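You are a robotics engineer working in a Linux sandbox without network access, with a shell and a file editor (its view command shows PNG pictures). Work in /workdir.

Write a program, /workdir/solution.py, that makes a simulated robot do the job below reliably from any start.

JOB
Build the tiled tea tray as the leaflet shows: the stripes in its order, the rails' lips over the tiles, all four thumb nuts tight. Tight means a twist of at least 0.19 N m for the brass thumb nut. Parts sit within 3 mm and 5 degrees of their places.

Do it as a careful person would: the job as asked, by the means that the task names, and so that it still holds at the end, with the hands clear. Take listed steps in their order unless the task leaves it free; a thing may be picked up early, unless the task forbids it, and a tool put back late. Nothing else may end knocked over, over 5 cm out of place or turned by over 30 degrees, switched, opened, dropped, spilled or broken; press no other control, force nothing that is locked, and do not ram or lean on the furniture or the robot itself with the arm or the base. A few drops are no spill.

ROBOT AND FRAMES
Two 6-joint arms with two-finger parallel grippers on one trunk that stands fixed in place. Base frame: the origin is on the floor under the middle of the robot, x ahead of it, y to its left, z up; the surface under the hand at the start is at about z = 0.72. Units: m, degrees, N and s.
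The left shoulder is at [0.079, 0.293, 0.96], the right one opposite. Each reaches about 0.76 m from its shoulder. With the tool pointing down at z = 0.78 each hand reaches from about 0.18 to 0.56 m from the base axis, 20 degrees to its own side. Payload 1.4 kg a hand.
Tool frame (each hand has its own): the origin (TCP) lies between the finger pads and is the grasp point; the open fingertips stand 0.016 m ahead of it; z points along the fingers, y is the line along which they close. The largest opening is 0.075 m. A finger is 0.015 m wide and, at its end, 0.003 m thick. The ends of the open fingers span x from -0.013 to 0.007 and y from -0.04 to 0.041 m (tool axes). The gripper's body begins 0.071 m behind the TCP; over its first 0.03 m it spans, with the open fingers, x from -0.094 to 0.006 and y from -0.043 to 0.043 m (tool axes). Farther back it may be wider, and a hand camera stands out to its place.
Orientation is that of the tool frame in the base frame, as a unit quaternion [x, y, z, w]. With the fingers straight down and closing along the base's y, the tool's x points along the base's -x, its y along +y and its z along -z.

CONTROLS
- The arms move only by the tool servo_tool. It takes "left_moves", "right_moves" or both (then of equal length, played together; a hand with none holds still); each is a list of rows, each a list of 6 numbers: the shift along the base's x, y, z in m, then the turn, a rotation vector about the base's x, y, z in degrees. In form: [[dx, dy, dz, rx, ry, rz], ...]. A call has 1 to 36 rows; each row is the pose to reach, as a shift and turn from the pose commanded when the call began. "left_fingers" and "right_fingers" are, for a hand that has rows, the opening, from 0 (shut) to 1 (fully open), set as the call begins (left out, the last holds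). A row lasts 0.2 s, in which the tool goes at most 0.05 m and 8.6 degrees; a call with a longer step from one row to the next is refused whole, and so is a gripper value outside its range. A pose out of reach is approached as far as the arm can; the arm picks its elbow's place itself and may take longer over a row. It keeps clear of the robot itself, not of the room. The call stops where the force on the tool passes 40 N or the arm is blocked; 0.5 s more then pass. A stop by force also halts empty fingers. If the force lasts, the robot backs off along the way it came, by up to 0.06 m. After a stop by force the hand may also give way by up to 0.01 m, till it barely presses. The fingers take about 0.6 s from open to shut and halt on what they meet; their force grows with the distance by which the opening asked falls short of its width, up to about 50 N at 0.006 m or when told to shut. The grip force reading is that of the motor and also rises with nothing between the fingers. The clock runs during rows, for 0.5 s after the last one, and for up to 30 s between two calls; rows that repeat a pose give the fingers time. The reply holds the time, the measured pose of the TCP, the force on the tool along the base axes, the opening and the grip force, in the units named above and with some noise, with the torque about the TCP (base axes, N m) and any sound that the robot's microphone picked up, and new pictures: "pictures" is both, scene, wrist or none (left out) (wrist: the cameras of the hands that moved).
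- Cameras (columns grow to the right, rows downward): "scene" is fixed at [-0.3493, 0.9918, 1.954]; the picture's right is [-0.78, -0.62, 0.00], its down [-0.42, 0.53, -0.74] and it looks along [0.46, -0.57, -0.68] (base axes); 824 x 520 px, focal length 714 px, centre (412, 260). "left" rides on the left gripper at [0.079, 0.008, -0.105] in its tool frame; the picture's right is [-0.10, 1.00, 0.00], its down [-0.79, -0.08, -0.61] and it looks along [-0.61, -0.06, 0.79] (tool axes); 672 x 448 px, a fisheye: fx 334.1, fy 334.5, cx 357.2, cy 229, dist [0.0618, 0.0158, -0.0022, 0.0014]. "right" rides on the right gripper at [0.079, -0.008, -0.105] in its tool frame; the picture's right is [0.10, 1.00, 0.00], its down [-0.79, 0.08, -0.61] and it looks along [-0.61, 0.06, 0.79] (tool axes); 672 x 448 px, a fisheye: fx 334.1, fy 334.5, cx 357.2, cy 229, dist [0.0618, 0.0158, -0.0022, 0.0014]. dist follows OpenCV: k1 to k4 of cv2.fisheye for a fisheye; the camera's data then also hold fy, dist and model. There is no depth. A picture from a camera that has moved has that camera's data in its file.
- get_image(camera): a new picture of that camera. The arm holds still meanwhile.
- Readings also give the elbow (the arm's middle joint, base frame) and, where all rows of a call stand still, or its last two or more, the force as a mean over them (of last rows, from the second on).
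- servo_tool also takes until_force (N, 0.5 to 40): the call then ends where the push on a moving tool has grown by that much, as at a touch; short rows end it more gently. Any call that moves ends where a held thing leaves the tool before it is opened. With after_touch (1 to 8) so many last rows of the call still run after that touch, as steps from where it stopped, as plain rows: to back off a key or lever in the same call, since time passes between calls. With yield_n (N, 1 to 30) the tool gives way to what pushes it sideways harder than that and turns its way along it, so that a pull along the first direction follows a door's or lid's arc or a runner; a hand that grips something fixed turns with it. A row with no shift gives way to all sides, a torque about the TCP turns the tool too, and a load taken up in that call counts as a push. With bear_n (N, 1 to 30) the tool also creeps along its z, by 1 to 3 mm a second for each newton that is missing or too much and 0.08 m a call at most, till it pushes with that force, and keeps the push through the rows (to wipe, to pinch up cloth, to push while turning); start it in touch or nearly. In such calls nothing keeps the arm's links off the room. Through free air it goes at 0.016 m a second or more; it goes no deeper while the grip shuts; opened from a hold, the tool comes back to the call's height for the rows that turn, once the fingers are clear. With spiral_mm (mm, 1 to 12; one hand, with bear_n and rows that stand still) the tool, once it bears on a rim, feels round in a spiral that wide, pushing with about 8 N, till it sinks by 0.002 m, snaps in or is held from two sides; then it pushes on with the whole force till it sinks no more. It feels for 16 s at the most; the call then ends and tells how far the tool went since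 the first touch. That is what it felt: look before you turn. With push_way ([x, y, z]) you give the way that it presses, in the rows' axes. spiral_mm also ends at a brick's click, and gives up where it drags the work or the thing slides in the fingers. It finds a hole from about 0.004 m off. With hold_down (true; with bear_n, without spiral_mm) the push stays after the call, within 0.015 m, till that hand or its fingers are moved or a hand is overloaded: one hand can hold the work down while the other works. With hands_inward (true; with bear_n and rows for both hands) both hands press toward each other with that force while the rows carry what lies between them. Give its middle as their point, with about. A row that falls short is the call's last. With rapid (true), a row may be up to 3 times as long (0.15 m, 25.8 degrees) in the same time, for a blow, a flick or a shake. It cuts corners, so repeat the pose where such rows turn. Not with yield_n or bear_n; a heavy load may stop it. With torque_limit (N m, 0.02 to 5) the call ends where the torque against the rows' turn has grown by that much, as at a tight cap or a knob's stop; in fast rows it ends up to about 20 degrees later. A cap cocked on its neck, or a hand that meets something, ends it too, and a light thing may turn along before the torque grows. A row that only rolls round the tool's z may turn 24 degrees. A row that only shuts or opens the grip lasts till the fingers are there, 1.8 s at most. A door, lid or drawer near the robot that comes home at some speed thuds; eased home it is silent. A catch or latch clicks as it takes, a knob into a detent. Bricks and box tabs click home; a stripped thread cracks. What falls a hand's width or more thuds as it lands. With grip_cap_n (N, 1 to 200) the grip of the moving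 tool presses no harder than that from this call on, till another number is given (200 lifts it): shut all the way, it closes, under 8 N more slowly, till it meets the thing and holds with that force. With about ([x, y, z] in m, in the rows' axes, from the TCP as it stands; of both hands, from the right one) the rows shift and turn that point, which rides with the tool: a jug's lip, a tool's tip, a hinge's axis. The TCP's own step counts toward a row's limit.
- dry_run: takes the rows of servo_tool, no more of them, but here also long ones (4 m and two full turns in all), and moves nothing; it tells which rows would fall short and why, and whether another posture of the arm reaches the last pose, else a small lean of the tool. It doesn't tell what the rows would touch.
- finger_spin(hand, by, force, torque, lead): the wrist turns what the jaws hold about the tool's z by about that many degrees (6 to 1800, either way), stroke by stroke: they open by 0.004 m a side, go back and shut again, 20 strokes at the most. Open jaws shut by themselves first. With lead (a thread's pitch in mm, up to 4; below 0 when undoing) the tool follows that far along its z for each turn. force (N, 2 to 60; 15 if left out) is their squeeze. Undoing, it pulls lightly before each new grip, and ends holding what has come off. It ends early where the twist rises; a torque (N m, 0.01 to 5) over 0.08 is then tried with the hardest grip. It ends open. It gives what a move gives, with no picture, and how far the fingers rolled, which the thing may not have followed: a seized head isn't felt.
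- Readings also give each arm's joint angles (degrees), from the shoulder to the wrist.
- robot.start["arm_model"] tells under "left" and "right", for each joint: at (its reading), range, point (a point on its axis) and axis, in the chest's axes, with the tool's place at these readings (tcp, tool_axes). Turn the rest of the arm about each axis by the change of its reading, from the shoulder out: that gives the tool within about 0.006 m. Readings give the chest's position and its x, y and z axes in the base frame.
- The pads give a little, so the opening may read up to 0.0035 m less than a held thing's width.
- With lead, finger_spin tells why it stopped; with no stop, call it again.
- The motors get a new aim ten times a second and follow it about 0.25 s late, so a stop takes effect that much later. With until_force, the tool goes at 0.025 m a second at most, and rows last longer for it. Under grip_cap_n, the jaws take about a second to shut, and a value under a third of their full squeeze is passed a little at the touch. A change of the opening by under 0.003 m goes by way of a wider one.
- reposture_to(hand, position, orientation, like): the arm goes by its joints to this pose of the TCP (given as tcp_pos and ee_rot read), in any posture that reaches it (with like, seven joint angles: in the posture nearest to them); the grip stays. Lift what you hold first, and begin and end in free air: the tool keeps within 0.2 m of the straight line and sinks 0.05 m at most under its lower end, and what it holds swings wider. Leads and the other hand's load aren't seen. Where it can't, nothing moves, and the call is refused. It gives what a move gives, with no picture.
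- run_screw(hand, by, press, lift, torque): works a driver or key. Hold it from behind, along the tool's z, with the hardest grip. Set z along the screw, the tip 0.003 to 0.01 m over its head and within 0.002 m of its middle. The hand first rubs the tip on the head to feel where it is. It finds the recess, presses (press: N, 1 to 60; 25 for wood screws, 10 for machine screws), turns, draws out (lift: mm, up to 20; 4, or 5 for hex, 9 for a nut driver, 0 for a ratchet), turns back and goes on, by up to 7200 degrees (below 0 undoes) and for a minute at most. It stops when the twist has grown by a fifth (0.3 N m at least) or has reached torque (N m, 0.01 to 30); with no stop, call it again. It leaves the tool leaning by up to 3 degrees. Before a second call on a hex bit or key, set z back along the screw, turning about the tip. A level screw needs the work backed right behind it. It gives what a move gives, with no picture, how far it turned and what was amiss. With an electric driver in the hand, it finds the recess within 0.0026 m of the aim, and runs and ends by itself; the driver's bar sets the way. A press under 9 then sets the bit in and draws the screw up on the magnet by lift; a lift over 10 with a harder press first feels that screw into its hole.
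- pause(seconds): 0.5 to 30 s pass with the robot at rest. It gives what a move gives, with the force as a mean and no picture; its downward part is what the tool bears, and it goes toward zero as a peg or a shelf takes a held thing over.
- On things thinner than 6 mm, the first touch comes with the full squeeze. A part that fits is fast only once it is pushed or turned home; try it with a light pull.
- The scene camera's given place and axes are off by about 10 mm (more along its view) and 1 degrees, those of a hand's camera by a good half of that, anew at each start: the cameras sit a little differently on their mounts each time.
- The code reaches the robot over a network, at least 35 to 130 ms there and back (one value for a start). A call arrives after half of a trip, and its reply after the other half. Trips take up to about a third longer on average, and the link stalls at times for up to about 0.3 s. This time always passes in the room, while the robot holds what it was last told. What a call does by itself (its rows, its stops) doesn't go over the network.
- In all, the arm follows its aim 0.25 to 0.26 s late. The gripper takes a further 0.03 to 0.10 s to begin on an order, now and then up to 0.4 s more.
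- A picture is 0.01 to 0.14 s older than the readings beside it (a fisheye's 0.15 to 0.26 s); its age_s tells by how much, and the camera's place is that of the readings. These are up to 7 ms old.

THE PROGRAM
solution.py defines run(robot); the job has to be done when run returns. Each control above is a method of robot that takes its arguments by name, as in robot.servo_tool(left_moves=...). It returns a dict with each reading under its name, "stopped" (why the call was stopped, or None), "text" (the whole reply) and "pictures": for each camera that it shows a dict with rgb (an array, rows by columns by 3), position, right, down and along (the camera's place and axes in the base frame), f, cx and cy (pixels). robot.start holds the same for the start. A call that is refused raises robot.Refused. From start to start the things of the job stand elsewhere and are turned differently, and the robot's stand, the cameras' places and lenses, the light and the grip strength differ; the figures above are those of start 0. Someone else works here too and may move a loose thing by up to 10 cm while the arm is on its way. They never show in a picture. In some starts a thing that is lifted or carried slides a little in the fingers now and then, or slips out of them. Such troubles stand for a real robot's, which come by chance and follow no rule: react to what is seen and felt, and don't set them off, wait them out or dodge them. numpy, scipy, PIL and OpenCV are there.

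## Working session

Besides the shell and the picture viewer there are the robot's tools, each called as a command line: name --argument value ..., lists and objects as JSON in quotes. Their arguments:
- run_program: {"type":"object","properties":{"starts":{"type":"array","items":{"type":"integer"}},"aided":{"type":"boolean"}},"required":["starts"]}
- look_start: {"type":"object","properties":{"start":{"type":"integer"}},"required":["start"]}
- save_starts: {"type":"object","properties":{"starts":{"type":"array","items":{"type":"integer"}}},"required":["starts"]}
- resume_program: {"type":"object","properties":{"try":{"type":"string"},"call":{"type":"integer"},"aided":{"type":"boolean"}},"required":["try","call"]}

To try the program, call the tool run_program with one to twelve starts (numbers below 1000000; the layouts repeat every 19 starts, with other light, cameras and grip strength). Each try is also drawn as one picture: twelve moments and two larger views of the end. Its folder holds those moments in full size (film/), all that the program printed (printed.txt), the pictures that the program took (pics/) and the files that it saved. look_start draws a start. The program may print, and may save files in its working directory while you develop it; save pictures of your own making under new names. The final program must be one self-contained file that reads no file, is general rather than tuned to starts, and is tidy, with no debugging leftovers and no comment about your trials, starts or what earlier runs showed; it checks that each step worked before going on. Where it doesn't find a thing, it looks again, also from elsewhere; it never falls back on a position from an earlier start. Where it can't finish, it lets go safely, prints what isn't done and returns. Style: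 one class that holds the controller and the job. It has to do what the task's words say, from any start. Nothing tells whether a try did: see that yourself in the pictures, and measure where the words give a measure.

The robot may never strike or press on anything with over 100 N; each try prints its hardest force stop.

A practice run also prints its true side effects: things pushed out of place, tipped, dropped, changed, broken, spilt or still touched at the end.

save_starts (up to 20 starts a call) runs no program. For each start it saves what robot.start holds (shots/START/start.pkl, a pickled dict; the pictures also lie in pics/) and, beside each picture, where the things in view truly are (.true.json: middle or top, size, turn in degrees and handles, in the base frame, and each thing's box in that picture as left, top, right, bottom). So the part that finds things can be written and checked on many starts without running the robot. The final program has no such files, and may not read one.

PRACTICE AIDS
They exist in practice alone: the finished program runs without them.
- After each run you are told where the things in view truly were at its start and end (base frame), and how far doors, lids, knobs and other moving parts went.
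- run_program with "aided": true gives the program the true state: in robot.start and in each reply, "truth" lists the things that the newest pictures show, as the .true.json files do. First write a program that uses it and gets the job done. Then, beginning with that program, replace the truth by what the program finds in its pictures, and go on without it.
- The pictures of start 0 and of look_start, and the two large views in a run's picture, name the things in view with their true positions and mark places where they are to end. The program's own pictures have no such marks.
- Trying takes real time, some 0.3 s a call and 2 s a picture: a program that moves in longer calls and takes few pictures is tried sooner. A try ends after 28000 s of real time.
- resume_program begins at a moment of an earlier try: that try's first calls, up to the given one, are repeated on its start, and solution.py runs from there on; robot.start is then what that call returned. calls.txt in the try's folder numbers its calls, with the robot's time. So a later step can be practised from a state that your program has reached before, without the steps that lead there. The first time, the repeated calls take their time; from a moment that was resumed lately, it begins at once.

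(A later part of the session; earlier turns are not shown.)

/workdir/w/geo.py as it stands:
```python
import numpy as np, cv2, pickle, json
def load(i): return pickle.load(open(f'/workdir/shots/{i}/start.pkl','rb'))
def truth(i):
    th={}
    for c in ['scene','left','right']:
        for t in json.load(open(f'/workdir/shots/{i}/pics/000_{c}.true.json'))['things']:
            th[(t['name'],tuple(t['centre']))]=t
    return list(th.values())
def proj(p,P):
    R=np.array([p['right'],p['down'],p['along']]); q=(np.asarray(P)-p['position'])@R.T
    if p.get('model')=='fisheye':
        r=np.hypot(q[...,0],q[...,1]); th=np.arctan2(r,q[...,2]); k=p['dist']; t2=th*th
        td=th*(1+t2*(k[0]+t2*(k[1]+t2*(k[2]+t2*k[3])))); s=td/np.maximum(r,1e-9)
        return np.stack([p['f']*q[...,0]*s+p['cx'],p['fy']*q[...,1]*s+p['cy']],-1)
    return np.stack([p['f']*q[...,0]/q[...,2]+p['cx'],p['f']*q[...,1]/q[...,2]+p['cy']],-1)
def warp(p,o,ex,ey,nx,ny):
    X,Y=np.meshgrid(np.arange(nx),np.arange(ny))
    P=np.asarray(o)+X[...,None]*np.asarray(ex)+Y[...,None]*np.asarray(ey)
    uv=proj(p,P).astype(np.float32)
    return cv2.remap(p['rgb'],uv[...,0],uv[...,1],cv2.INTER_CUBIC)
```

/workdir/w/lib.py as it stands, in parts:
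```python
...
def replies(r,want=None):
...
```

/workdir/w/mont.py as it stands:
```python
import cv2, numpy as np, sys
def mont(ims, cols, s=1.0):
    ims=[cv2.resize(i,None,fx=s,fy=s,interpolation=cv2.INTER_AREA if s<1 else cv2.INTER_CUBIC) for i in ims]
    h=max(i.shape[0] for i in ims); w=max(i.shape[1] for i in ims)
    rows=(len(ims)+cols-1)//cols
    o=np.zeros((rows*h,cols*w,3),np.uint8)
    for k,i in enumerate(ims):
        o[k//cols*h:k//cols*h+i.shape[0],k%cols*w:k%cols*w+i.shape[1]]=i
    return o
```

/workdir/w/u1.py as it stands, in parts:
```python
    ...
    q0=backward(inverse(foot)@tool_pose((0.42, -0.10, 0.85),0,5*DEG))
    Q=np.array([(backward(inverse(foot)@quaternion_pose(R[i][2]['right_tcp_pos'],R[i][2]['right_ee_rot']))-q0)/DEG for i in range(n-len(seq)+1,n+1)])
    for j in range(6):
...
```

```bash
cd /workdir; python - <<'E'
import sys; sys.path.insert(0,'w')
from lib import *
R=replies('009_start48',[])
for n in (124,125,127,148,149,151,153):
    print(n,R[n][0],'; '.join(l for l in R[n][2]['text'].split('\n') if not l.startswith(('left_','chest','right_elbow','right_ee'))), '| stopped:',R[n][2]['stopped'])
print([k for k in R[149][2] if not k.startswith(('left','right'))])
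E
awk '$1>=111 && $1<=126 || $1>=142 && $1<=152' runs/009_start48/log.txt | grep -v SPIN | cut -c1-200; python w/v.py 009_start48 116:220,100,260,240 123:220,100,260,240 124:220,100,260,240 126:220,100,260,240 146:220,100,260,240 148:220,100,260,240 150:220,100,260,240 152:220,100,260,240 -s 1.9 -c 4 -n
```

```text
124 servo_tool t: 313.9; right_tcp_pos: [0.394, 0.1076, 0.7944]; right_force: [1.9, 4.5, 7.2]; right_mean force: [1.85, 3.62, 7.01]; right_moment: [-0.06, 0.09, -0.01]; right_finger_gap: 0.0245; right_finger_force: 54.1; right_joint angles: [55.8, 67.2, 0.0, 43.1, 68.1, 91.3, -95.2]; right joints allow a turn about the tool's z of: [20.0, -20.0] | stopped: None
125 finger_spin t: 316.2; right_tcp_pos: [0.3945, 0.1073, 0.794]; right_force: [-0.3, 2.4, 6.8]; right_mean force: [0.68, 1.95, 6.37]; right_moment: [-0.03, 0.1, -0.02]; right_finger_gap: 0.025; right_finger_force: 17.7; right_joint angles: [55.8, 66.3, 0.0, 44.9, 66.6, 91.3, -95.5]; fingers rolled: 0.0; strokes: 0; stopped: the wrist has no room to roll | stopped: the wrist has no room to roll
127 finger_spin t: 319.9; right_tcp_pos: [0.3947, 0.1073, 0.794]; right_force: [-3.8, -4.2, 5.2]; right_mean force: [-3.96, -4.27, 4.91]; right_moment: [-0.01, 0.03, 0.0]; right_finger_gap: 0.025; right_finger_force: 18.2; right_joint angles: [55.8, 66.5, 0.0, 44.7, 66.8, 91.3, -95.5]; fingers rolled: 0.0; strokes: 0; stopped: the wrist has no room to roll | stopped: the wrist has no room to roll
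148 servo_tool t: 360.4; right_tcp_pos: [0.4052, -0.2027, 0.7817]; right_force: [0.8, 0.0, 4.4]; right_mean force: [1.15, -0.15, 4.05]; right_moment: [-0.06, -0.1, 0.05]; right_finger_gap: 0.0244; right_finger_force: 54.1; right_joint angles: [13.8, 38.9, 0.0, 99.2, 40.2, 89.2, 12.7]; right joints allow a turn about the tool's z of: [110.0, -130.0] | stopped: None
149 finger_spin t: 423.7; right_tcp_pos: [0.4082, -0.2114, 0.7641]; right_force: [-0.3, 1.0, 0.3]; right_mean force: [-0.51, -0.01, -0.15]; right_moment: [-0.06, 0.05, -0.02]; right_finger_gap: 0.0749; right_finger_force: 0.1; right_joint angles: [7.4, 31.4, 0.0, 118.6, 28.9, 88.7, 117.5]; fingers rolled: 93.0; strokes: 5 | stopped: None
151 finger_spin t: 446.9; right_tcp_pos: [0.3974, -0.2219, 0.758]; right_force: [-0.5, -0.4, 0.1]; right_mean force: [-0.78, -0.41, 0.01]; right_moment: [0.03, -0.04, 0.01]; right_finger_gap: 0.0; right_finger_force: 0.0; right_joint angles: [6.4, 31.8, 0.0, 119.5, 30.1, 89.6, 117.3]; fingers rolled: 0.0; strokes: 0; stopped: the grip shut on nothing | stopped: the grip shut on nothing
153 finger_spin t: 450.3; right_tcp_pos: [0.3974, -0.2219, 0.758]; right_force: [0.0, -0.6, -0.9]; right_mean force: [-0.68, -0.28, -0.21]; right_moment: [0.02, -0.02, 0.01]; right_finger_gap: 0.0001; right_finger_force: 0.2; right_joint angles: [6.4, 31.8, 0.0, 119.5, 30.1, 89.6, 117.3]; fingers rolled: 0.0; strokes: 0; stopped: the jaws are shut, and hold nothing | stopped: the jaws are shut, and hold nothing
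['stopped', 'text', 't', 'chest position', 'chest axes', 'fingers rolled', 'strokes', 'truth', 'pictures']
 111  287.4    . r [438.5 -203.7 809.2 1.2] lag [-0.9 -0.3 0.6 0.0 0.2 0.0] F [-0.7 0.1 -1.1] gap 33.8   PIC 
 111  287.4 look [0.9 -0.6 -1.3 0.3 -0.1 0.3] fix [1.0 0.3 -0.1] board 1:0.51/13 2:0.92/8 3:0.90/10 4:0.82/4 focus 0.47 [485.4 -199.5 747.0 2.6] tilt 0.00
 111  287.4 THREAD end 0.47 [-0.1 -0.2 0.0 0.0 0.0 0.2]
 111  287.4 PLAN nut [355.4 -472.5 728.0 -0.6] right cost 0.70 off 0.00 rot [0.0 0.0 0.0] spot None
 112  291.4    . r [357.4 -477.9 776.2 -32.0] lag [-2.1 0.7 3.5 -0.0 -0.2 0.0] F [0.1 -0.1 0.7] gap 37.2   PIC 
 112  291.4 look [0.8 -0.1 -1.0 0.2 -0.0 -0.3] fix [0.8 -0.1 -1.0] board  focus 0.61 [355.2 -472.6 728.0 -0.6] tilt 0.00
 113  293.3    . r [357.6 -478.4 750.1 -31.7] lag [-0.5 0.2 2.3 0.1 -0.2 0.1] F [-0.7 -0.3 1.4] gap 37.2    
 114  294.4    . r [358.3 -478.9 747.4 -31.7] lag [-0.4 -0.1 1.9 0.1 -0.1 0.2] F [-2.0 0.3 1.1] gap 37.2    
 115  295.8    . r [358.3 -479.0 747.3 -31.7] lag [-0.4 -0.2 1.8 0.1 -0.1 0.2] F [-2.2 0.9 -0.4] gap 24.5    
 115  295.8 gripped nut gap 24.50 of 25.60
 116  297.1    . r [357.2 -478.9 761.6 -31.7] lag [-1.3 0.1 -0.7 -0.0 -0.0 -0.0] F [0.4 -0.7 -1.9] gap 24.5    
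 117  302.3    . r [469.2 -34.3 833.6 114.3] lag [1.1 1.8 -0.2 0.2 0.3 -0.0] F [-6.6 -5.7 -1.2] gap 24.5    
 118  305.0    . r [391.5 104.2 801.4 150.7] lag [-2.8 -1.7 -2.7 -0.1 -0.0 -0.2] F [1.1 2.7 0.2] gap 24.5   PIC 
 118  305.0 look [0.2 -1.1 0.1 0.6 0.1 -0.2] fix [0.2 -1.1 0.1] board 2:0.84/12 3:0.95/8 held 0.60 [0.0 -0.0 19.3] [-0.3 1.4 -30.0]
 118  305.0 line_up [3.4 2.5 5.6 -0.6 -1.4 -0.4]
 119  306.2    . r [395.5 107.9 797.2 151.1] lag [-1.7 -0.8 -1.3 0.4 0.2 -0.1] F [5.5 8.0 -1.5] gap 24.5   PIC 
 119  306.2 look [1.4 -1.0 0.2 -0.0 -0.1 -0.3] fix [1.6 -2.1 0.3] board 2:0.92/15 3:0.95/10 held 0.61 [0.1 -0.1 19.2] [-0.2 1.1 -30.0]
 119  306.2 line_up [-2.8 0.1 1.6 -0.4 0.2 -0.1]
 120  307.4    . r [393.3 108.3 795.9 151.5] lag [-1.2 -0.6 -1.0 -0.1 0.3 0.1] F [-3.5 -7.6 -0.1] gap 24.5   PIC 
 120  307.4 board slid [-2.1 2.6 0.0 -0.0 0.0 0.5]
 120  307.4 look [-1.0 1.3 -0.3 0.2 -0.1 0.3] fix [0.6 -0.8 -0.0] board 2:0.92/15 3:0.95/10 held 0.62 [0.2 -0.0 19.1] [-0.3 1.4 -30.0]
 120  307.4 line_up [-1.0 0.3 0.2 0.2 -0.3 0.2]
 121  308.7    . r [393.2 108.6 796.1 151.5] lag [-0.2 -0.5 -0.6 0.3 0.1 0.2] F [3.9 5.3 1.2] gap 24.5   PIC 
 121  308.7 look [-0.1 0.0 -0.1 -0.3 -0.0 0.0] fix [0.6 -0.8 -0.1] board 2:0.91/15 3:0.94/10 held 0.59 [0.2 0.0 19.2] [-0.3 1.5 -30.0]
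 121  308.7 line_up [-0.9 -0.1 0.1 -0.1 0.0 0.2]
 122  309.9    . r [392.4 108.2 796.9 151.1] lag [-0.1 -0.9 0.3 0.1 -0.2 0.0] F [-1.2 -3.2 -1.4] gap 24.5   PIC 
 122  309.9 look [-0.1 0.4 0.4 0.1 0.1 -0.0] fix [0.4 -0.4 0.3] board 2:0.93/14 3:0.96/9 held 0.62 [0.1 0.0 19.3] [-0.3 1.3 -30.0]
 122  309.9 line_up [0.0 -0.1 1.2 0.1 0.4 -0.2]
 123  312.0    . r [393.2 108.4 794.8 151.1] lag [0.7 0.4 3.1 -0.1 -0.1 -0.2] F [-3.2 -4.2 3.6] gap 24.5   PIC 
 123  312.0 look [-0.7 0.5 0.8 -0.1 -0.0 0.1] fix [-0.3 0.2 1.1] board 2:0.93/14 3:0.96/9 held 0.62 [0.1 -0.1 19.2] [-0.3 1.3 -30.0]
 123  312.0 NUT set 2.00 [-0.0 -0.7 2.0 0.2 0.1 -0.1]
 124  313.9    . r [394.0 107.6 794.4 151.0] lag [0.9 0.1 5.6 -0.2 -0.4 -0.3] F [1.9 4.5 7.2] gap 24.5   PIC 
 124  313.9 look [-0.9 0.8 0.4 0.0 -0.1 0.2] fix [-1.2 1.0 1.5] board 2:0.92/14 3:0.95/9 held 0.63 [0.2 0.0 19.1] [-0.2 1.1 -30.0]
 124  313.9 NUT set 4.00 [-0.3 -0.8 2.2 0.2 0.7 -0.1]
 126  317.2    . r [394.6 107.3 794.0 151.2] lag [0.1 0.0 0.0 -0.1 0.0 0.1] F [-3.0 -3.8 4.3] gap 24.6   PIC 
 126  317.2 look [-0.3 0.2 0.0 0.0 -0.1 0.1] fix [-1.5 1.1 1.6] board 2:0.92/15 3:0.94/10 focus 0.63 [389.7 105.8 774.6 -177.4] tilt 1.15
 126  317.2 NUT 0.63 [-0.7 -0.7 15.6 -1.1 0.4 -0.1]
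 142  348.3    . r [367.0 -577.3 738.6 -47.2] lag [-2.8 0.5 -5.4 -0.0 -0.4 -0.0] F [0.1 -1.0 0.1] gap 24.4    
 142  348.3 gripped nut gap 24.40 of 25.60
 143  349.3    . r [364.2 -576.4 747.3 -47.3] lag [-2.9 0.9 -6.3 -0.3 -0.4 -0.1] F [2.4 -1.7 -1.7] gap 24.4    
 144  353.6    . r [407.1 -199.5 796.8 1.4] lag [-1.5 1.9 -2.9 0.1 -0.6 0.2] F [-0.7 0.3 0.8] gap 24.4   PIC 
 144  353.6 look [1.6 2.3 0.7 -0.1 0.3 0.3] fix [1.6 2.3 0.7] board 1:0.69/10 2:0.91/8 3:0.91/8 held 0.45 [-1.5 1.1 18.5] [0.3 -0.2 -45.0]
 144  353.6 line_up [3.7 2.4 6.1 -0.2 0.4 0.4]
 145  354.9    . r [406.2 -204.5 789.2 0.8] lag [-1.7 1.4 -4.4 0.1 -0.6 -0.0] F [1.7 1.6 -0.5] gap 24.4   PIC 
 145  354.9 look [-0.3 0.3 -0.3 -0.1 -0.0 0.0] fix [1.3 2.5 0.4] board 1:0.69/9 2:0.92/8 3:0.92/8 held 0.42 [-1.5 1.1 18.5] [0.3 -0.1 -45.0]
 145  354.9 line_up [-0.3 0.1 -1.8 -0.1 -0.1 -0.1]
 146  356.2    . r [406.1 -204.8 790.0 1.0] lag [-2.1 0.9 -5.4 0.2 -0.7 0.1] F [-1.3 0.2 -0.5] gap 24.4   PIC 
 146  356.2 board slid [-1.5 -2.6 -0.0 0.0 -0.0 -0.3]
 146  356.2 look [-0.8 -1.7 -0.1 -0.1 -0.0 -0.2] fix [0.5 0.8 0.3] board 1:0.68/9 2:0.91/8 3:0.92/8 held 0.45 [-1.3 1.1 18.5] [0.3 -0.1 -45.0]
 146  356.2 line_up [-0.5 -0.2 -1.0 -0.1 -0.1 0.1]
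 147  358.4    . r [405.4 -203.5 782.2 1.0] lag [-0.8 0.7 -4.8 0.1 -0.7 0.1] F [-1.7 0.0 1.2] gap 24.4   PIC 
 147  358.4 look [0.1 -0.5 0.7 0.1 0.1 -0.2] fix [0.6 0.2 1.0] board 1:0.66/8 2:0.91/8 3:0.91/8 held 0.41 [-0.8 1.0 18.4] [0.1 0.4 -45.0]
 147  358.4 NUT set 2.00 [-0.6 0.6 -6.1 -0.4 -1.0 -0.1]
 148  360.4    . r [405.2 -202.7 781.7 1.0] lag [-1.2 0.6 -2.5 0.5 -0.8 -0.1] F [0.8 0.0 4.4] gap 24.4   PIC 
 148  360.4 look [0.1 -0.7 0.6 -0.1 -0.0 -0.1] fix [0.6 -0.5 1.6] board 1:0.66/8 2:0.91/8 3:0.91/8 held 0.43 [-0.9 0.9 18.4] [0.2 0.3 -45.0]
 148  360.4 NUT set 4.00 [-0.5 0.9 -6.0 -0.3 -0.7 -0.2]
 150  424.7    . r [408.2 -211.4 764.1 -110.1] lag [0.0 0.0 0.0 0.0 0.0 0.0] F [-0.4 0.6 0.2] gap 74.9   PIC 
 150  424.7 look [-0.5 -2.2 -1.9 -0.3 0.2 0.6] fix [0.0 -2.8 -0.2] board  focus 0.68 [402.4 -204.0 766.3 47.3] tilt 0.84
 150  424.7 NUT 0.68 [-1.0 -1.1 7.3 -0.8 -0.0 -0.2]
 152  447.9    . r [397.4 -221.9 758.0 -110.9] lag [0.0 0.0 0.0 0.0 0.0 0.0] F [-1.4 -0.7 -1.4] gap 0.0   PIC 
 152  447.9 board slid [3.0 2.6 -0.0 0.0 -0.0 0.3]
 152  447.9 look [-0.9 2.1 0.7 0.0 0.0 -0.5] fix [-0.9 -0.8 0.6] board  focus 0.76 [403.5 -201.8 766.0 47.5] tilt 1.45
 152  447.9 NUT 0.76 [-1.5 -0.2 7.0 -1.4 0.2 -0.2]Traceback (most recent call last):
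  File "/workdir/w/v.py", line 24, in <module>
    else: im=cv2.resize(list(R[n][2]['pictures'].values())[0]['rgb'][...,::-1],None,fx=scale,fy=scale,interpolation=cv2.INTER_CUBIC)
                        ~~~~~~~~~~~~~~~~~~~~~~~~~~~~~~~~~~^^^
IndexError: list index out of range
```

View /workdir/w/a.png

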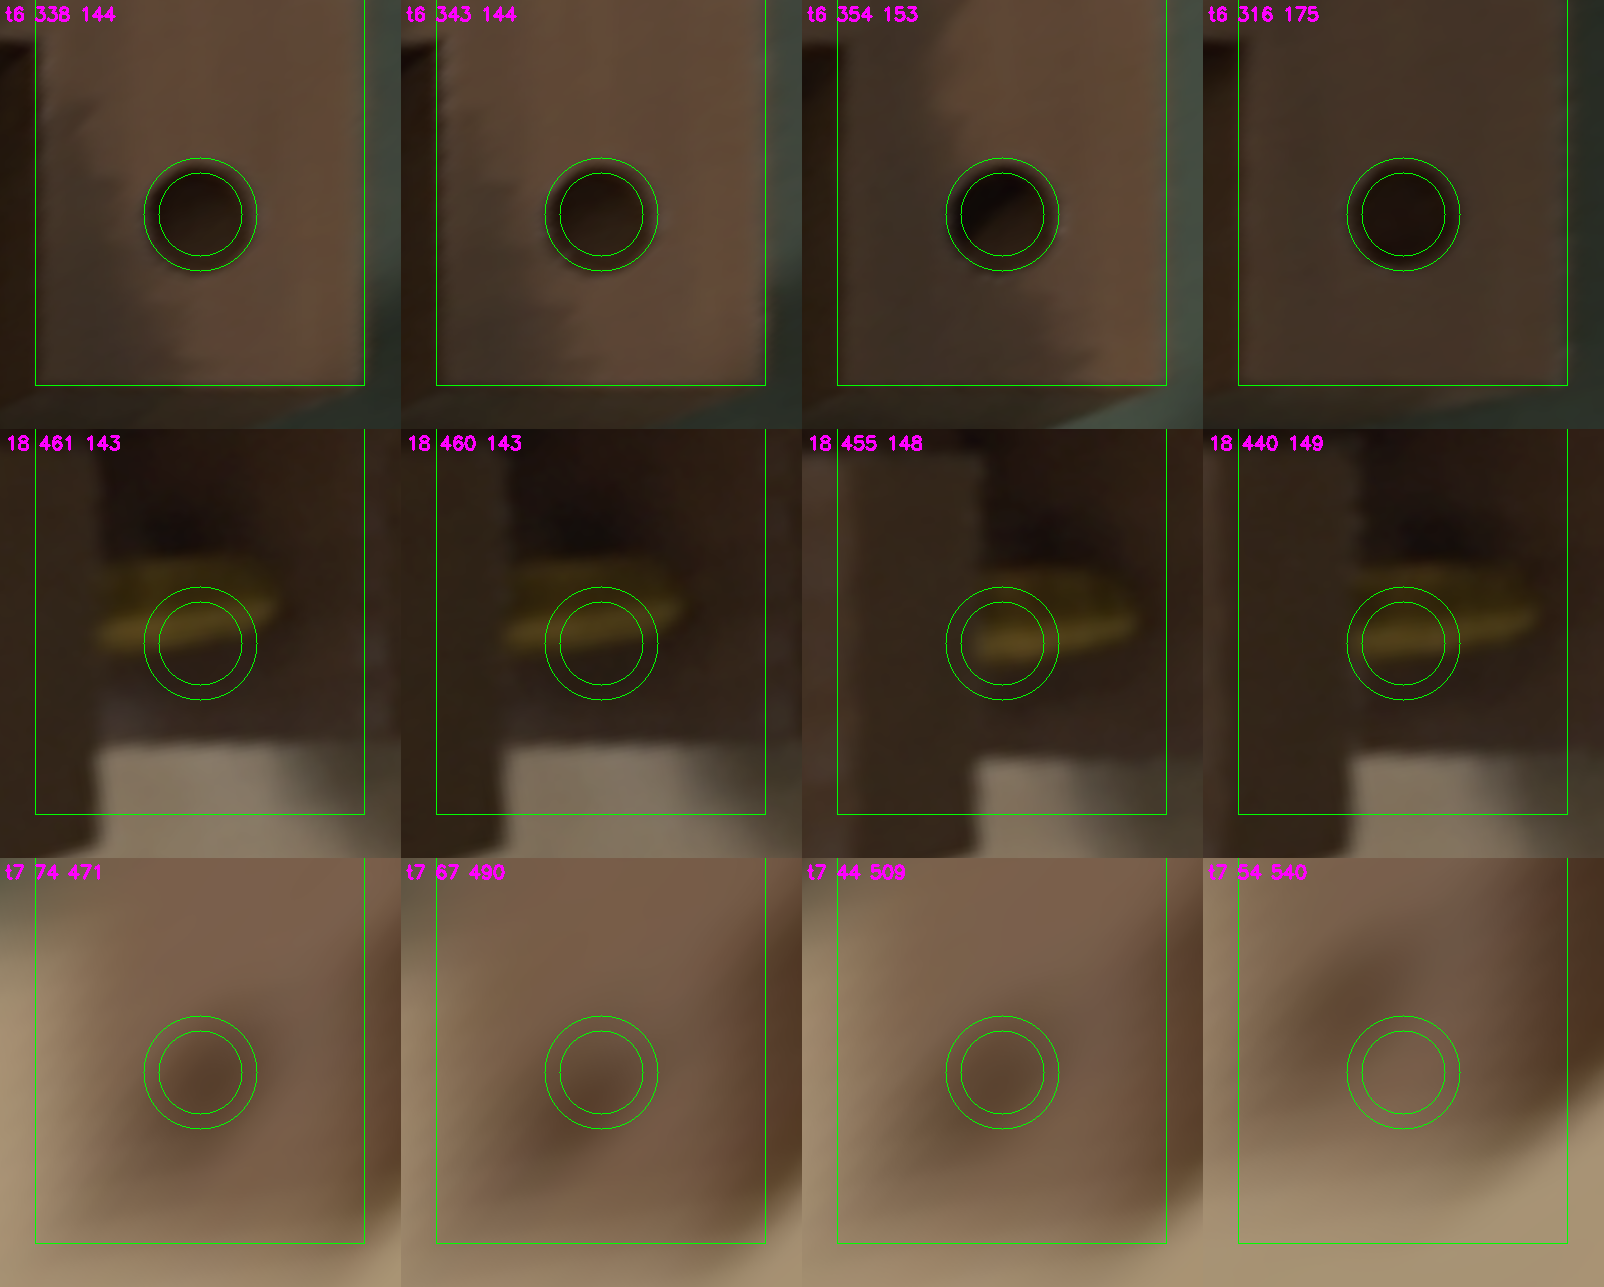

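```bash
cd /workdir; python w/v.py 009_start48 112:220,90,260,200 122:220,90,260,200 124:220,90,260,200 135:220,90,260,200 146:220,90,260,200 148:220,90,260,200 150:220,90,260,200 152:220,90,260,200 -s 1.7 -c 4 -n
```

```text
(no output)
```

View /workdir/w/a.png

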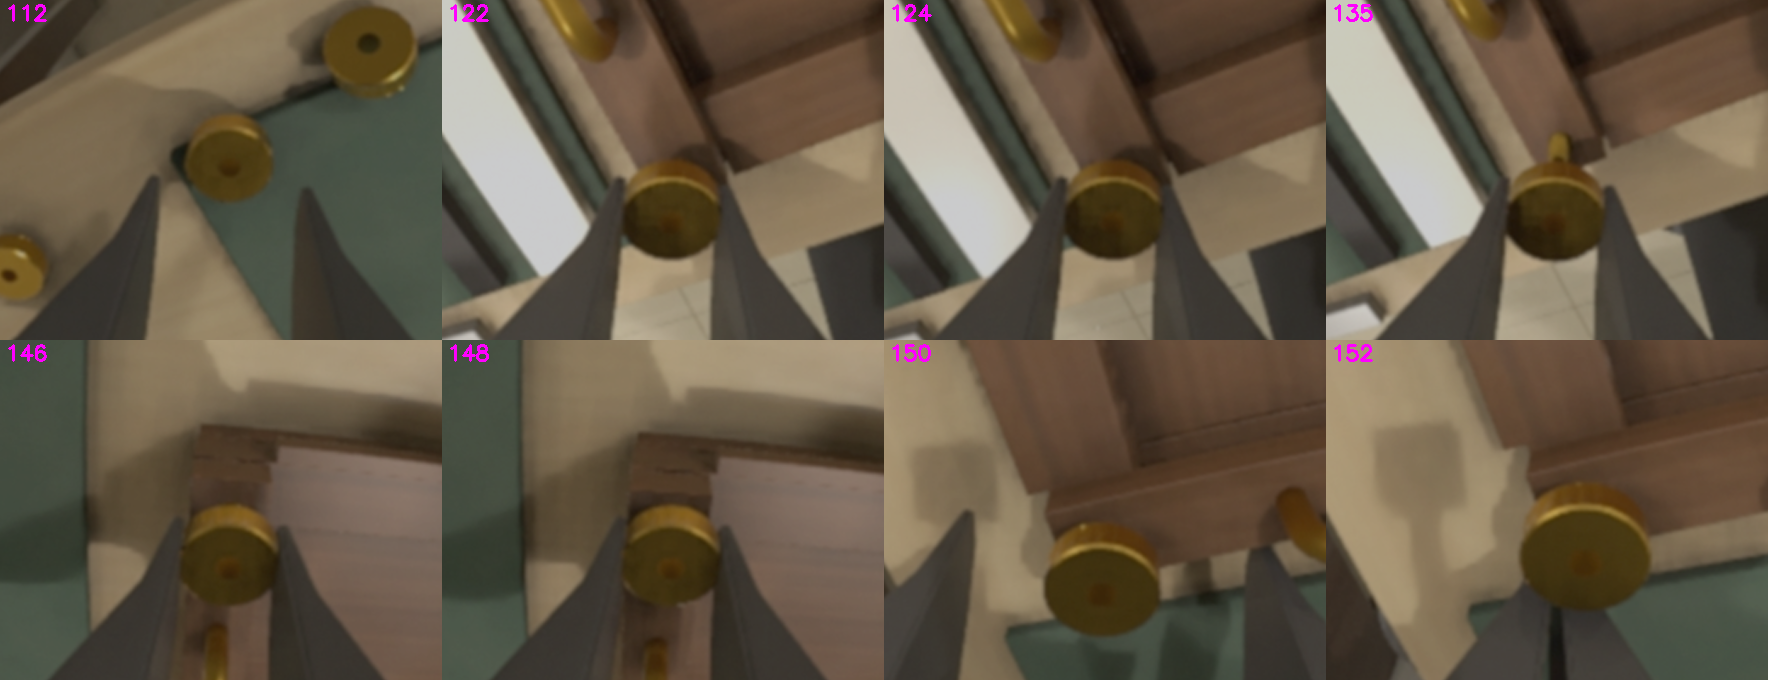

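```bash
cd /workdir; for s in 46 49 54 41; do echo "=== $s"; grep -v "   \. \|line_up\| look \|lock \|fit rms\|mount\|gripped" runs/009_start$s/log.txt | cut -c1-130 | head -$([ $s = 41 ] && echo 44 || echo 24); done
```

```text
=== 46
  26   99.3 stock 19 missing [('tile', 'black')]
  26   99.3 PLAN rail [538.6 -184.3 728.0 0.6] right cost 0.19 off -80.00 rot [0.0 0.0 0.0] spot None
  34  149.0 THREAD 2.00 [-0.3 -2.1 2.0 0.1 -0.2 0.0] ends [1.6 2.5]
  35  150.8 THREAD 6.00 [0.0 -3.0 2.2 -0.2 0.9 0.1] ends [4.5 -0.2]
  37  153.9 board slid [-3.6 -0.8 0.0 0.0 -0.0 0.0]
  40  157.3 board slid [2.5 1.8 -0.0 -0.0 0.0 0.1]
  43  161.3 board slid [3.0 -1.9 0.0 0.0 0.0 0.0]
  43  161.3 THREAD 2.00 [0.3 1.1 -0.5 0.3 -0.3 -0.1] ends [-1.3 0.3]
  44  163.0 THREAD 6.00 [0.2 0.6 0.5 0.5 -0.4 -0.3] ends [-0.4 1.4]
  45  165.2 THREAD down [0.2 -1.7 -0.7 0.7 -0.3 -0.3]
  46  167.3 board slid [-4.8 0.9 0.0 0.0 -0.0 0.4]
  46  167.3 THREAD down [0.8 -2.9 1.1 0.5 -1.1 -0.1]
  49  171.6 THREAD end 0.63 [-0.1 1.7 0.0 0.0 0.0 0.2]
  49  171.6 TROUBLE 14 the rail is out of reach
  50  180.0 TROUBLE 14 the rail is out of reach
  51  188.2 TROUBLE 14 the rail is out of reach
  52  196.8 TROUBLE 14 the rail is out of reach
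  52  196.8 GAVE UP 14 the rail is out of reach
=== 49
  26   98.5 stock 20 missing []
  26   98.5 PLAN rail [500.3 -326.3 728.0 0.9] right cost 0.31 off -80.00 rot [0.0 0.0 0.0] spot None
  28  128.5 TROUBLE 13 the rail is not where it was
  31  137.2 scan [500.2 -325.9 728.0] missing [('rail', None)]
  33  148.3 scan [656.1 -366.8 720.0] missing [('rail', None)]
  35  157.4 scan [631.8 -177.3 720.0] missing [('rail', None)]
  37  168.9 scan [476.8 -400.8 720.0] missing [('rail', None)]
  39  179.6 scan [539.4 -519.5 720.0] missing [('rail', None)]
  41  190.0 scan [379.5 -523.0 720.0] missing [('rail', None)]
  43  200.0 scan [382.3 -202.9 720.0] missing [('rail', None)]
  46  215.7 scan [644.0 173.0 720.0] missing [('rail', None)]
  49  231.0 scan [628.3 -17.4 720.0] missing [('rail', None)]
  52  246.3 scan [463.4 199.0 720.0] missing [('rail', None)]
  54  256.9 scan [520.7 320.3 720.0] missing [('rail', None)]
  56  266.5 scan [360.7 316.8 720.0] missing [('rail', None)]
  59  281.4 scan [377.9 -2.9 720.0] missing [('rail', None)]
  59  281.4 GAVE UP 13 a rail is not to be found
=== 54
  26  100.2 stock 20 missing []
  26  100.2 PLAN rail [526.8 -333.7 728.0 -0.1] right cost 0.36 off -80.00 rot [0.0 0.0 0.0] spot None
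  41  156.1 board slid [0.9 3.0 -0.0 -0.0 -0.0 -0.4]
  42  158.0 THREAD 2.00 [1.3 -0.5 4.8 -0.1 -0.4 0.2] ends [3.8 5.8]
  43  159.7 THREAD 6.00 [0.8 -0.4 8.7 -0.1 -0.0 0.4] ends [8.6 8.7]
  47  165.0 board slid [-0.2 1.0 -0.0 -0.0 -0.0 -0.8]
  50  169.1 THREAD 2.00 [-0.4 0.4 6.0 0.1 -0.1 0.4] ends [5.7 6.2]
  51  170.9 THREAD 6.00 [-0.5 0.3 9.5 -0.0 0.1 0.4] ends [9.7 9.3]
  56  177.3 board slid [-2.3 2.7 -0.0 -0.0 -0.0 -0.3]
  59  181.9 THREAD 2.00 [-0.9 -0.3 6.0 -0.8 0.2 0.2] ends [6.6 5.4]
  60  183.6 THREAD 6.00 [-0.6 -2.2 7.8 -0.3 1.3 0.1] ends [11.1 4.4]
  68  194.2 THREAD 2.00 [-1.4 -0.7 5.0 -0.1 0.6 -0.0] ends [6.7 3.4]
  69  195.9 THREAD 6.00 [-1.2 -2.4 8.3 -0.0 0.5 -0.1] ends [9.8 6.9]
  73  201.8 THREAD 2.00 [1.2 -0.2 6.2 -0.4 0.2 -0.1] ends [6.7 5.8]
  74  203.7 THREAD 6.00 [1.3 -0.5 10.2 -0.2 0.3 -0.2] ends [11.0 9.5]
  80  211.2 board slid [1.4 -2.8 -0.0 -0.0 -0.0 -0.0]
  82  214.5 THREAD 2.00 [-0.3 -0.8 6.0 -0.1 0.0 -0.2] ends [6.1 5.9]
  83  216.2 THREAD 6.00 [-0.9 -1.3 10.0 -0.1 0.1 -0.2] ends [10.2 9.8]
  84  218.2 TROUBLE 13 the rail does not go over its studs
  85  219.5 GAVE UP 13 there is no room to put the rail down
=== 41
  26  100.4 stock 19 missing [('nut', None)]
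  26  100.4 PLAN rail [470.6 -247.8 728.0 -0.9] right cost 0.17 off -80.00 rot [0.0 0.0 0.0] spot None
  37  147.7 THREAD 2.00 [-0.2 -0.0 3.2 0.2 -0.6 0.1] ends [1.6 4.7]
  38  149.5 THREAD 6.00 [-0.2 0.0 6.3 -0.1 -0.2 0.2] ends [5.7 6.8]
  43  157.1 THREAD 2.00 [-0.1 0.8 0.5 0.1 0.0 -0.2] ends [0.6 0.4]
  44  158.9 THREAD 6.00 [-0.1 0.7 1.1 0.1 0.1 -0.1] ends [1.4 0.8]
  45  161.2 THREAD down [-0.4 -0.9 0.6 0.6 -0.3 0.1]
  46  163.4 THREAD down [-0.8 -2.5 -0.5 0.5 0.0 0.0]
  49  167.5 board slid [-3.5 1.1 0.0 0.0 -0.0 0.1]
  49  167.5 THREAD end 0.62 [-0.3 -1.4 0.0 0.0 0.0 -0.0]
  49  167.5 PLAN rail [475.5 -190.5 728.0 -0.9] right cost 0.47 off -92.23 rot [0.0 -8.0 0.0] spot None
  59  188.7 THREAD 2.00 [0.4 -0.3 1.1 0.1 -0.5 -0.0] ends [-0.2 2.5]
  60  190.5 THREAD 6.00 [-1.0 -0.1 -3.4 0.2 0.2 -0.1] ends [-2.9 -3.9]
  61  192.7 THREAD down [-1.3 -0.3 -0.7 0.2 0.5 -0.2]
  62  195.0 THREAD down [-0.9 0.1 -0.3 -0.1 0.7 -0.2]
  65  199.3 board slid [3.3 -1.4 0.0 -0.0 -0.0 -0.3]
  65  199.3 THREAD end 0.66 [1.0 0.7 0.0 0.0 0.0 -0.0]
  65  199.3 PLAN bar [542.5 -310.5 728.0 -1.0] right cost 0.18 off -20.00 rot [0.0 0.0 0.0] spot [429.0 39.8 730.0 -89.4]
  76  224.6 PLAN bar [431.8 37.8 730.0 90.6] left cost 0.24 off -20.00 rot [0.0 0.0 0.0] spot None
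  78  236.0 board slid [-2.7 1.6 0.0 0.0 -0.0 0.1]
  83  246.6 board slid [-3.8 0.2 0.0 0.0 -0.0 0.1]
  85  249.7 THREAD 2.00 [0.4 -0.3 0.6 0.1 0.0 0.1] ends [0.6 0.5]
  86  251.6 THREAD 6.00 [0.3 0.0 3.1 0.1 0.4 0.1] ends [3.6 2.5]
  88  255.7 THREAD 2.00 [0.2 0.0 1.0 0.1 0.2 0.1] ends [1.4 0.7]
  89  257.5 THREAD 6.00 [-0.2 0.1 3.1 0.1 0.4 0.1] ends [3.7 2.5]
  92  262.9 THREAD 2.00 [-0.3 1.4 1.0 -0.1 0.1 0.0] ends [1.1 0.9]
  93  264.8 THREAD 6.00 [-0.1 1.2 3.3 -0.1 0.3 0.1] ends [3.6 2.9]
  97  271.5 THREAD 2.00 [1.0 -1.8 1.5 0.0 -0.1 0.0] ends [1.4 1.6]
  98  273.3 THREAD 6.00 [0.4 -1.6 2.9 0.0 0.4 0.0] ends [3.4 2.3]
 102  279.9 THREAD 2.00 [1.3 1.0 1.3 0.0 0.2 -0.0] ends [1.5 1.0]
 103  281.7 THREAD 6.00 [1.1 1.2 3.1 0.1 0.3 -0.0] ends [3.5 2.7]
 109  290.8 THREAD 2.00 [-1.3 0.5 1.5 -0.2 0.1 0.1] ends [1.7 1.4]
 110  292.6 THREAD 6.00 [-1.6 0.6 3.1 -0.2 0.3 0.0] ends [3.5 2.7]
 111  294.7 TROUBLE 15 the bar does not go over its studs
 116  308.7 PLAN bar [387.9 66.6 730.0 90.3] left cost 0.24 off -20.00 rot [0.0 0.0 0.0] spot None
 125  326.0 THREAD 2.00 [-0.1 -0.0 1.2 0.2 -0.4 0.1] ends [0.7 1.7]
 126  327.9 THREAD 6.00 [-0.3 0.2 3.1 0.2 0.3 0.1] ends [3.4 2.7]
 129  333.3 THREAD 2.00 [0.2 -0.5 1.5 -0.0 -0.0 0.1] ends [1.5 1.5]
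 130  335.1 THREAD 6.00 [0.1 -0.0 3.0 -0.0 0.2 0.0] ends [3.4 2.7]
 138  346.5 THREAD 2.00 [0.5 0.7 1.1 0.0 0.1 -0.1] ends [1.2 1.0]
 139  348.3 THREAD 6.00 [0.5 0.6 3.3 0.0 0.1 -0.1] ends [3.5 3.1]
 143  354.9 THREAD 2.00 [0.6 -1.6 1.1 -0.2 -0.3 0.3] ends [0.7 1.4]
 144  356.7 THREAD 6.00 [0.5 -1.7 3.1 0.1 0.2 0.2] ends [3.4 2.8]
 148  363.4 THREAD 2.00 [1.6 -0.2 1.1 -0.1 0.0 0.1] ends [1.2 1.0]
```

```bash
cd /workdir; for s in 40 42 45 47 51; do echo "=== $s"; grep -v "   \. \|line_up\| look \|lock \|fit rms\|mount\|gripped\|PLAN tile\|INSPECT\|^  \+File\|^    [ a-z(~]\+[a-z~(]" runs/009_start$s/log.txt | cut -c1-120 | sed 's/drop [0-9.]* merit//' | grep -v "TILE.*0.0 0.0 0.0 -\?0.[0-4]\]" | head -32; done
```

```text
=== 40
  26   97.4 stock 18 missing [('tile', 'beige'), ('nut', None)]
  80  213.9 board slid [-2.9 -1.0 0.0 0.0 -0.0 -0.2]
  99  248.4 TROUBLE 6 the tile is not where it was
 102  256.5 scan [546.7 415.6 728.0] missing [('tile', 'beige'), ('tile', 'white'), ('nut', None)]
 104  266.6 scan [635.8 321.6 720.0] missing [('tile', 'beige'), ('nut', None)]
 127  307.8 board slid [0.3 3.2 0.0 -0.0 -0.0 0.3]
 132  319.7 scan [635.0 324.5 720.0] missing [('tile', 'beige'), ('nut', None)]
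 134  329.2 scan [623.1 133.9 720.0] missing [('tile', 'beige'), ('nut', None)]
 136  337.2 scan [453.9 346.9 720.0] missing [('tile', 'beige'), ('nut', None)]
 138  346.1 scan [508.7 469.3 720.0] missing [('tile', 'beige'), ('nut', None)]
 140  354.6 scan [348.9 462.5 720.0] missing [('nut', None)]
 141  359.4 TROUBLE 8 the left hand was stopped
 143  362.6 TROUBLE 8 the tile is not where it was
 146  370.6 scan [351.5 492.7 720.0] missing [('tile', 'beige'), ('nut', None)]
 148  380.6 scan [635.0 324.5 720.0] missing [('nut', None)]
 203  493.2 PLAN rail [479.9 -239.1 728.0 179.0] right cost 0.21 off 80.00 rot [0.0 -0.0 180.0] spot None
 204  497.7 TROUBLE 13 the rail is not where it was
 207  505.9 scan [480.8 -239.5 728.0] missing [('rail', None), ('nut', None)]
 209  516.9 scan [657.9 -215.0 720.0] missing [('nut', None)]
 209  516.9 PLAN rail [509.6 26.5 732.5 -87.9] left cost 0.47 off -80.00 rot [0.0 0.0 0.0] spot None
 211  528.9 TROUBLE 13 the rail is not where it was
 214  537.4 scan [511.1 25.8 733.0] missing [('rail', None), ('nut', None)]
 217  554.1 scan [657.9 -215.0 720.0] missing [('nut', None)]
 217  554.1 PLAN rail [508.9 22.4 732.7 92.3] left cost 0.33 off 80.00 rot [0.0 -0.0 180.0] spot [426.6 45.4 740.0 167.4
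 219  576.1 TROUBLE 13 the rail is not where it was
 222  584.4 scan [508.4 22.8 758.3] missing [('rail', None), ('nut', None)]
 225  600.8 scan [657.9 -215.0 720.0] missing [('rail', None), ('nut', None)]
 227  610.3 scan [629.9 -26.0 720.0] missing [('rail', None), ('nut', None)]
 229  621.4 scan [479.4 -252.6 720.0] missing [('rail', None), ('nut', None)]
 231  631.5 scan [544.4 -369.9 720.0] missing [('rail', None), ('nut', None)]
 233  641.8 scan [384.5 -376.7 720.0] missing [('rail', None)]
 235  652.2 scan [380.9 -56.6 720.0] missing [('rail', None)]
=== 42
  26   97.9 stock 20 missing []
  39  151.2 TROUBLE 1 the left hand was stopped
  42  159.5 scan [325.9 325.9 728.0] missing []
  69  218.0 board slid [-2.0 3.4 -0.0 -0.0 0.0 0.4]
 142  356.4 board slid [-2.3 -2.4 0.0 -0.0 -0.0 -0.6]
 154  380.8 board slid [3.0 1.1 0.0 -0.0 0.0 0.5]
 157  384.6 NOT LINED UP
 159  387.7 TILE 10  0.53 [-0.5 -0.4 3.4 -1.0 0.2 -0.1]
 159  387.7 TROUBLE 11 the tile is out of reach
 160  400.6 TROUBLE 11 the tile is out of reach
 161  410.7 TROUBLE 11 the tile is out of reach
 162  421.9 TROUBLE 11 the tile is out of reach
 162  421.9 Traceback (most recent call last):
    (MAIN or TrayBuilder.build)(b)
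RuntimeError: the tile is out of reach

=== 45
  26  101.8 stock 20 missing []
  77  218.6 NOT LINED UP
 108  273.1 TILE 5  0.74 [-0.9 1.1 0.0 0.0 0.0 0.7]
 135  321.4 board slid [-0.8 3.0 0.0 -0.0 -0.0 0.1]
 207  483.3 PLAN rail [524.1 -303.2 728.0 -1.4] right cost 0.08 off -80.00 rot [0.0 0.0 0.0] spot [460.0 0.1 740.0 14.6]
 218  517.5 PLAN rail [459.5 0.9 740.0 15.0] left cost 0.44 off -80.00 rot [0.0 0.0 0.0] spot None
 226  541.1 THREAD 2.00 [-0.9 0.3 0.6 -0.1 0.2 -0.1] ends [1.0 0.2]
 227  543.2 THREAD 6.00 [-0.2 -0.0 -0.7 -0.1 0.0 -0.1] ends [-0.7 -0.7]
 228  545.7 THREAD down [0.6 -0.1 -0.2 -0.0 0.1 -0.1]
 229  548.1 THREAD down [0.8 0.3 0.9 0.1 0.0 0.0]
 232  552.6 THREAD end 0.77 [1.0 -0.1 0.0 0.0 0.0 0.1]
 232  552.6 PLAN rail [525.7 -245.5 728.0 -1.3] right cost 0.59 off -102.23 rot [0.0 -8.0 0.0] spot None
 242  576.5 board slid [3.4 1.6 0.0 -0.0 -0.0 0.1]
 244  579.4 board slid [3.0 2.0 0.0 -0.0 -0.0 0.2]
 245  581.3 TROUBLE 14 the right hand was stopped
 250  599.2 board slid [-4.0 -2.3 -0.0 -0.0 -0.0 -0.4]
 250  599.2 PLAN rail [429.5 -73.7 740.0 89.3] right cost 1.15 off -102.23 rot [0.0 -8.0 0.0] spot None
 255  609.6 board slid [6.3 -4.2 -0.0 0.0 0.0 0.1]
 256  611.1 board slid [8.0 -5.1 0.0 0.0 -0.0 -0.7]
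 257  612.6 board slid [-4.7 6.0 0.0 -0.0 -0.0 0.4]
 258  614.0 board slid [-2.0 5.5 0.0 -0.0 -0.0 0.5]
 259  615.8 TROUBLE 14 the right hand was stopped
 264  634.0 board slid [-6.3 -2.1 -0.0 -0.0 0.0 0.1]
 264  634.0 PLAN rail [468.0 -73.7 740.0 74.4] right cost 1.10 off -84.41 rot [0.0 -16.0 0.0] spot None
 275  653.2 THREAD 2.00 [1.4 0.7 -1.4 0.0 -0.2 0.2] ends [-1.9 -0.9]
 276  655.3 THREAD 6.00 [0.4 0.5 1.1 0.1 0.0 0.2] ends [1.2 0.9]
 277  657.8 THREAD down [0.2 0.8 -0.2 -0.2 -0.1 -0.0]
 278  660.4 THREAD down [-3.0 0.2 2.2 -0.1 0.3 -0.2]
 281  665.1 THREAD end 0.64 [0.5 -0.2 0.0 0.0 0.0 -0.1]
=== 47
  26  100.2 stock 20 missing []
  59  179.2 NOT LINED UP
  99  248.0 NOT LINED UP
 136  324.3 board slid [0.5 3.7 -0.0 -0.0 -0.0 0.1]
 147  348.7 board slid [-2.5 -2.6 0.0 -0.0 -0.0 -0.2]
 162  384.0 board slid [2.1 1.1 0.0 -0.0 0.0 1.0]
 174  404.1 board slid [1.5 -0.7 -0.0 -0.0 -0.0 -0.8]
 190  441.6 board slid [-3.4 -1.1 0.0 -0.0 -0.0 -0.4]
 199  461.9 board slid [3.2 1.3 -0.0 -0.0 -0.0 0.3]
 212  494.2 TROUBLE 11 the left hand was stopped
 215  502.1 scan [590.8 279.1 728.0] missing []
 242  560.1 NOT LINED UP
 250  590.9 PLAN rail [523.4 -290.4 728.0 -1.4] right cost 0.21 off -80.00 rot [0.0 0.0 0.0] spot [450.6 -50.4 740.0 -14
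 259  621.6 board slid [-1.0 3.2 -0.0 -0.0 -0.0 0.1]
 259  621.6 PLAN rail [450.0 -47.9 740.0 -14.9] left cost 0.22 off -80.00 rot [0.0 0.0 0.0] spot None
 268  644.0 board slid [-2.0 -3.5 -0.0 0.0 -0.0 -0.4]
 273  650.8 board slid [-2.5 -1.9 -0.0 -0.0 0.0 -0.9]
 274  652.2 board slid [-6.7 1.3 -0.0 0.0 -0.0 -3.5]
 275  657.0 board slid [1.5 0.5 -0.0 0.0 -0.0 -1.0]
 275  657.0 THREAD 2.00 [1.6 6.4 2.3 1.2 1.0 2.3] ends [4.9 -0.3]
 276  659.1 THREAD 6.00 [3.1 8.5 1.7 0.7 1.5 3.2] ends [5.6 -2.2]
 280  665.6 board slid [-3.0 -1.0 -0.0 -0.0 0.0 -1.0]
 281  667.0 board slid [-5.2 1.6 -0.0 -0.0 -0.0 -2.8]
 282  668.4 board slid [-6.0 3.1 -0.0 0.0 -0.0 -3.6]
 283  669.7 board slid [-0.7 2.7 -0.0 -0.0 0.0 -2.8]
 284  674.1 THREAD 2.00 [5.4 7.2 1.7 0.9 0.4 1.8] ends [2.9 0.6]
 285  676.6 board slid [3.8 1.0 -0.0 -0.0 0.0 -0.3]
 285  676.6 THREAD 6.00 [7.0 7.4 4.6 0.5 0.3 2.2] ends [5.4 3.8]
 290  684.5 board slid [-3.9 -0.3 -0.0 0.0 0.0 -0.6]
 292  687.4 board slid [-6.5 2.7 -0.0 -0.0 0.0 -1.7]
 293  694.6 board slid [-9.0 1.9 -0.0 -0.0 0.0 0.1]
 293  694.6 THREAD 2.00 [-9.4 3.7 41.3 -0.7 -25.2 -4.7] ends [-23.9 106.4]
=== 51
  26   99.1 stock 13 missing [('tile', 'beige'), ('tile', 'grey'), ('tile', 'white'), ('bar', None), ('bar', None), ('nu
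  53  173.4 NOT LINED UP
 101  259.7 board slid [-0.5 -3.0 -0.0 0.0 -0.0 -0.1]
 103  262.7 TILE 5  0.67 [-0.4 -0.7 0.0 0.0 0.0 1.1]
 111  277.1 board slid [-3.6 2.0 -0.0 0.0 0.0 0.1]
 112  278.9 board slid [2.8 1.5 -0.0 -0.0 -0.0 0.1]
 118  286.5 NOT LINED UP
 120  289.6 TILE 6  0.92 [0.2 1.1 0.0 0.0 0.0 0.6]
 134  315.6 TILE 7  0.86 [0.3 -0.2 0.0 0.0 0.0 0.6]
 136  323.6 scan [663.7 265.8 720.0] missing [('tile', 'beige'), ('bar', None), ('nut', None), ('nut', None)]
 138  334.7 scan [644.5 75.7 720.0] missing [('bar', None), ('nut', None), ('nut', None)]
 139  340.1 TROUBLE 8 the tile is not where it was
 142  348.8 scan [583.7 304.7 728.0] missing [('bar', None), ('nut', None), ('nut', None)]
 143  353.6 TROUBLE 8 the tile is not where it was
 146  362.3 scan [571.0 303.3 728.0] missing [('bar', None), ('nut', None), ('nut', None)]
 154  379.4 board slid [1.7 -3.6 0.0 -0.0 -0.0 0.0]
 156  382.4 board slid [-0.8 -2.9 -0.0 0.0 -0.0 -0.2]
 163  394.9 TROUBLE 9 the tile is not where it was
 166  403.6 scan [589.8 216.8 728.0] missing [('bar', None), ('nut', None), ('nut', None)]
 167  407.9 TROUBLE 9 the tile is not where it was
 170  416.5 scan [589.9 216.5 728.0] missing [('bar', None), ('nut', None), ('nut', None)]
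 171  421.0 TROUBLE 9 the tile is not where it was
 174  429.9 scan [594.5 216.4 728.0] missing [('bar', None), ('nut', None)]
 180  445.3 board slid [1.3 2.8 -0.0 -0.0 -0.0 0.2]
 187  458.2 TROUBLE 10 the tile is not where it was
 190  466.8 scan [586.4 256.5 728.0] missing [('bar', None), ('nut', None)]
 191  471.4 TROUBLE 10 the tile is not where it was
 194  480.2 scan [574.6 254.3 728.0] missing [('bar', None), ('nut', None)]
 209  506.4 NOT LINED UP
 223  534.0 board slid [-1.3 3.2 0.0 0.0 -0.0 -0.1]
 225  537.1 TILE 11  0.75 [-0.4 0.7 0.0 0.0 0.0 -0.8]
 230  559.7 PLAN rail [527.5 -280.8 728.0 -179.1] right cost 0.21 off 80.00 rot [0.0 -0.0 180.0] spot None
```

```bash
cd /workdir; python - <<'E'
import sys; sys.path.insert(0,'w')
from lib import *
R=replies('009_start45',[])
for n in (240,):
    t=R[n][2]['truth']; print(type(t),len(t))
    for x in t[:3]+t[-2:]: print(json.dumps(x)[:700])
print({k:v for k,v in replies('009_start45',[240])[240][2]['pictures']['right'].items() if k!='rgb'})
E
ls runs/009_start45/pics | head -5; ls runs/009_start45/pics | wc -l; du -sh runs; df -h /workdir | tail -1
```

```text
<class 'list'> 16
{"name": "walnut base board", "centre": [0.461, 0.008, 0.746], "size": [0.33, 0.188, 0.052], "yaw": -89.0, "tilt": 0, "foot_top_z": [0.72, 0.772]}
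{"name": "wide white tile", "centre": [0.462, -0.099, 0.735], "size": [0.03, 0.14, 0.01], "yaw": 90.0, "tilt": 0, "foot_top_z": [0.73, 0.74]}
{"name": "narrow grey tile", "centre": [0.461, -0.029, 0.735], "size": [0.016, 0.14, 0.01], "yaw": -90.0, "tilt": 0, "foot_top_z": [0.73, 0.74]}
{"name": "handle bar", "centre": [0.6, -0.353, 0.749], "size": [0.023, 0.188, 0.041], "yaw": -90.0, "tilt": 0, "foot_top_z": [0.728, 0.769]}
{"name": "long rail", "centre": [0.381, 0.006, 0.74], "size": [0.33, 0.028, 0.014], "yaw": -89.0, "tilt": 0, "foot_top_z": [0.733, 0.747]}
000_left.json
000_left.png
000_right.json
000_right.png
000_scene.json
312
2.3G	runs
/dev/vda        252G  4.2G   77G   6% /Traceback (most recent call last):
  File "<stdin>", line 7, in <module>
KeyError: 'right'
```

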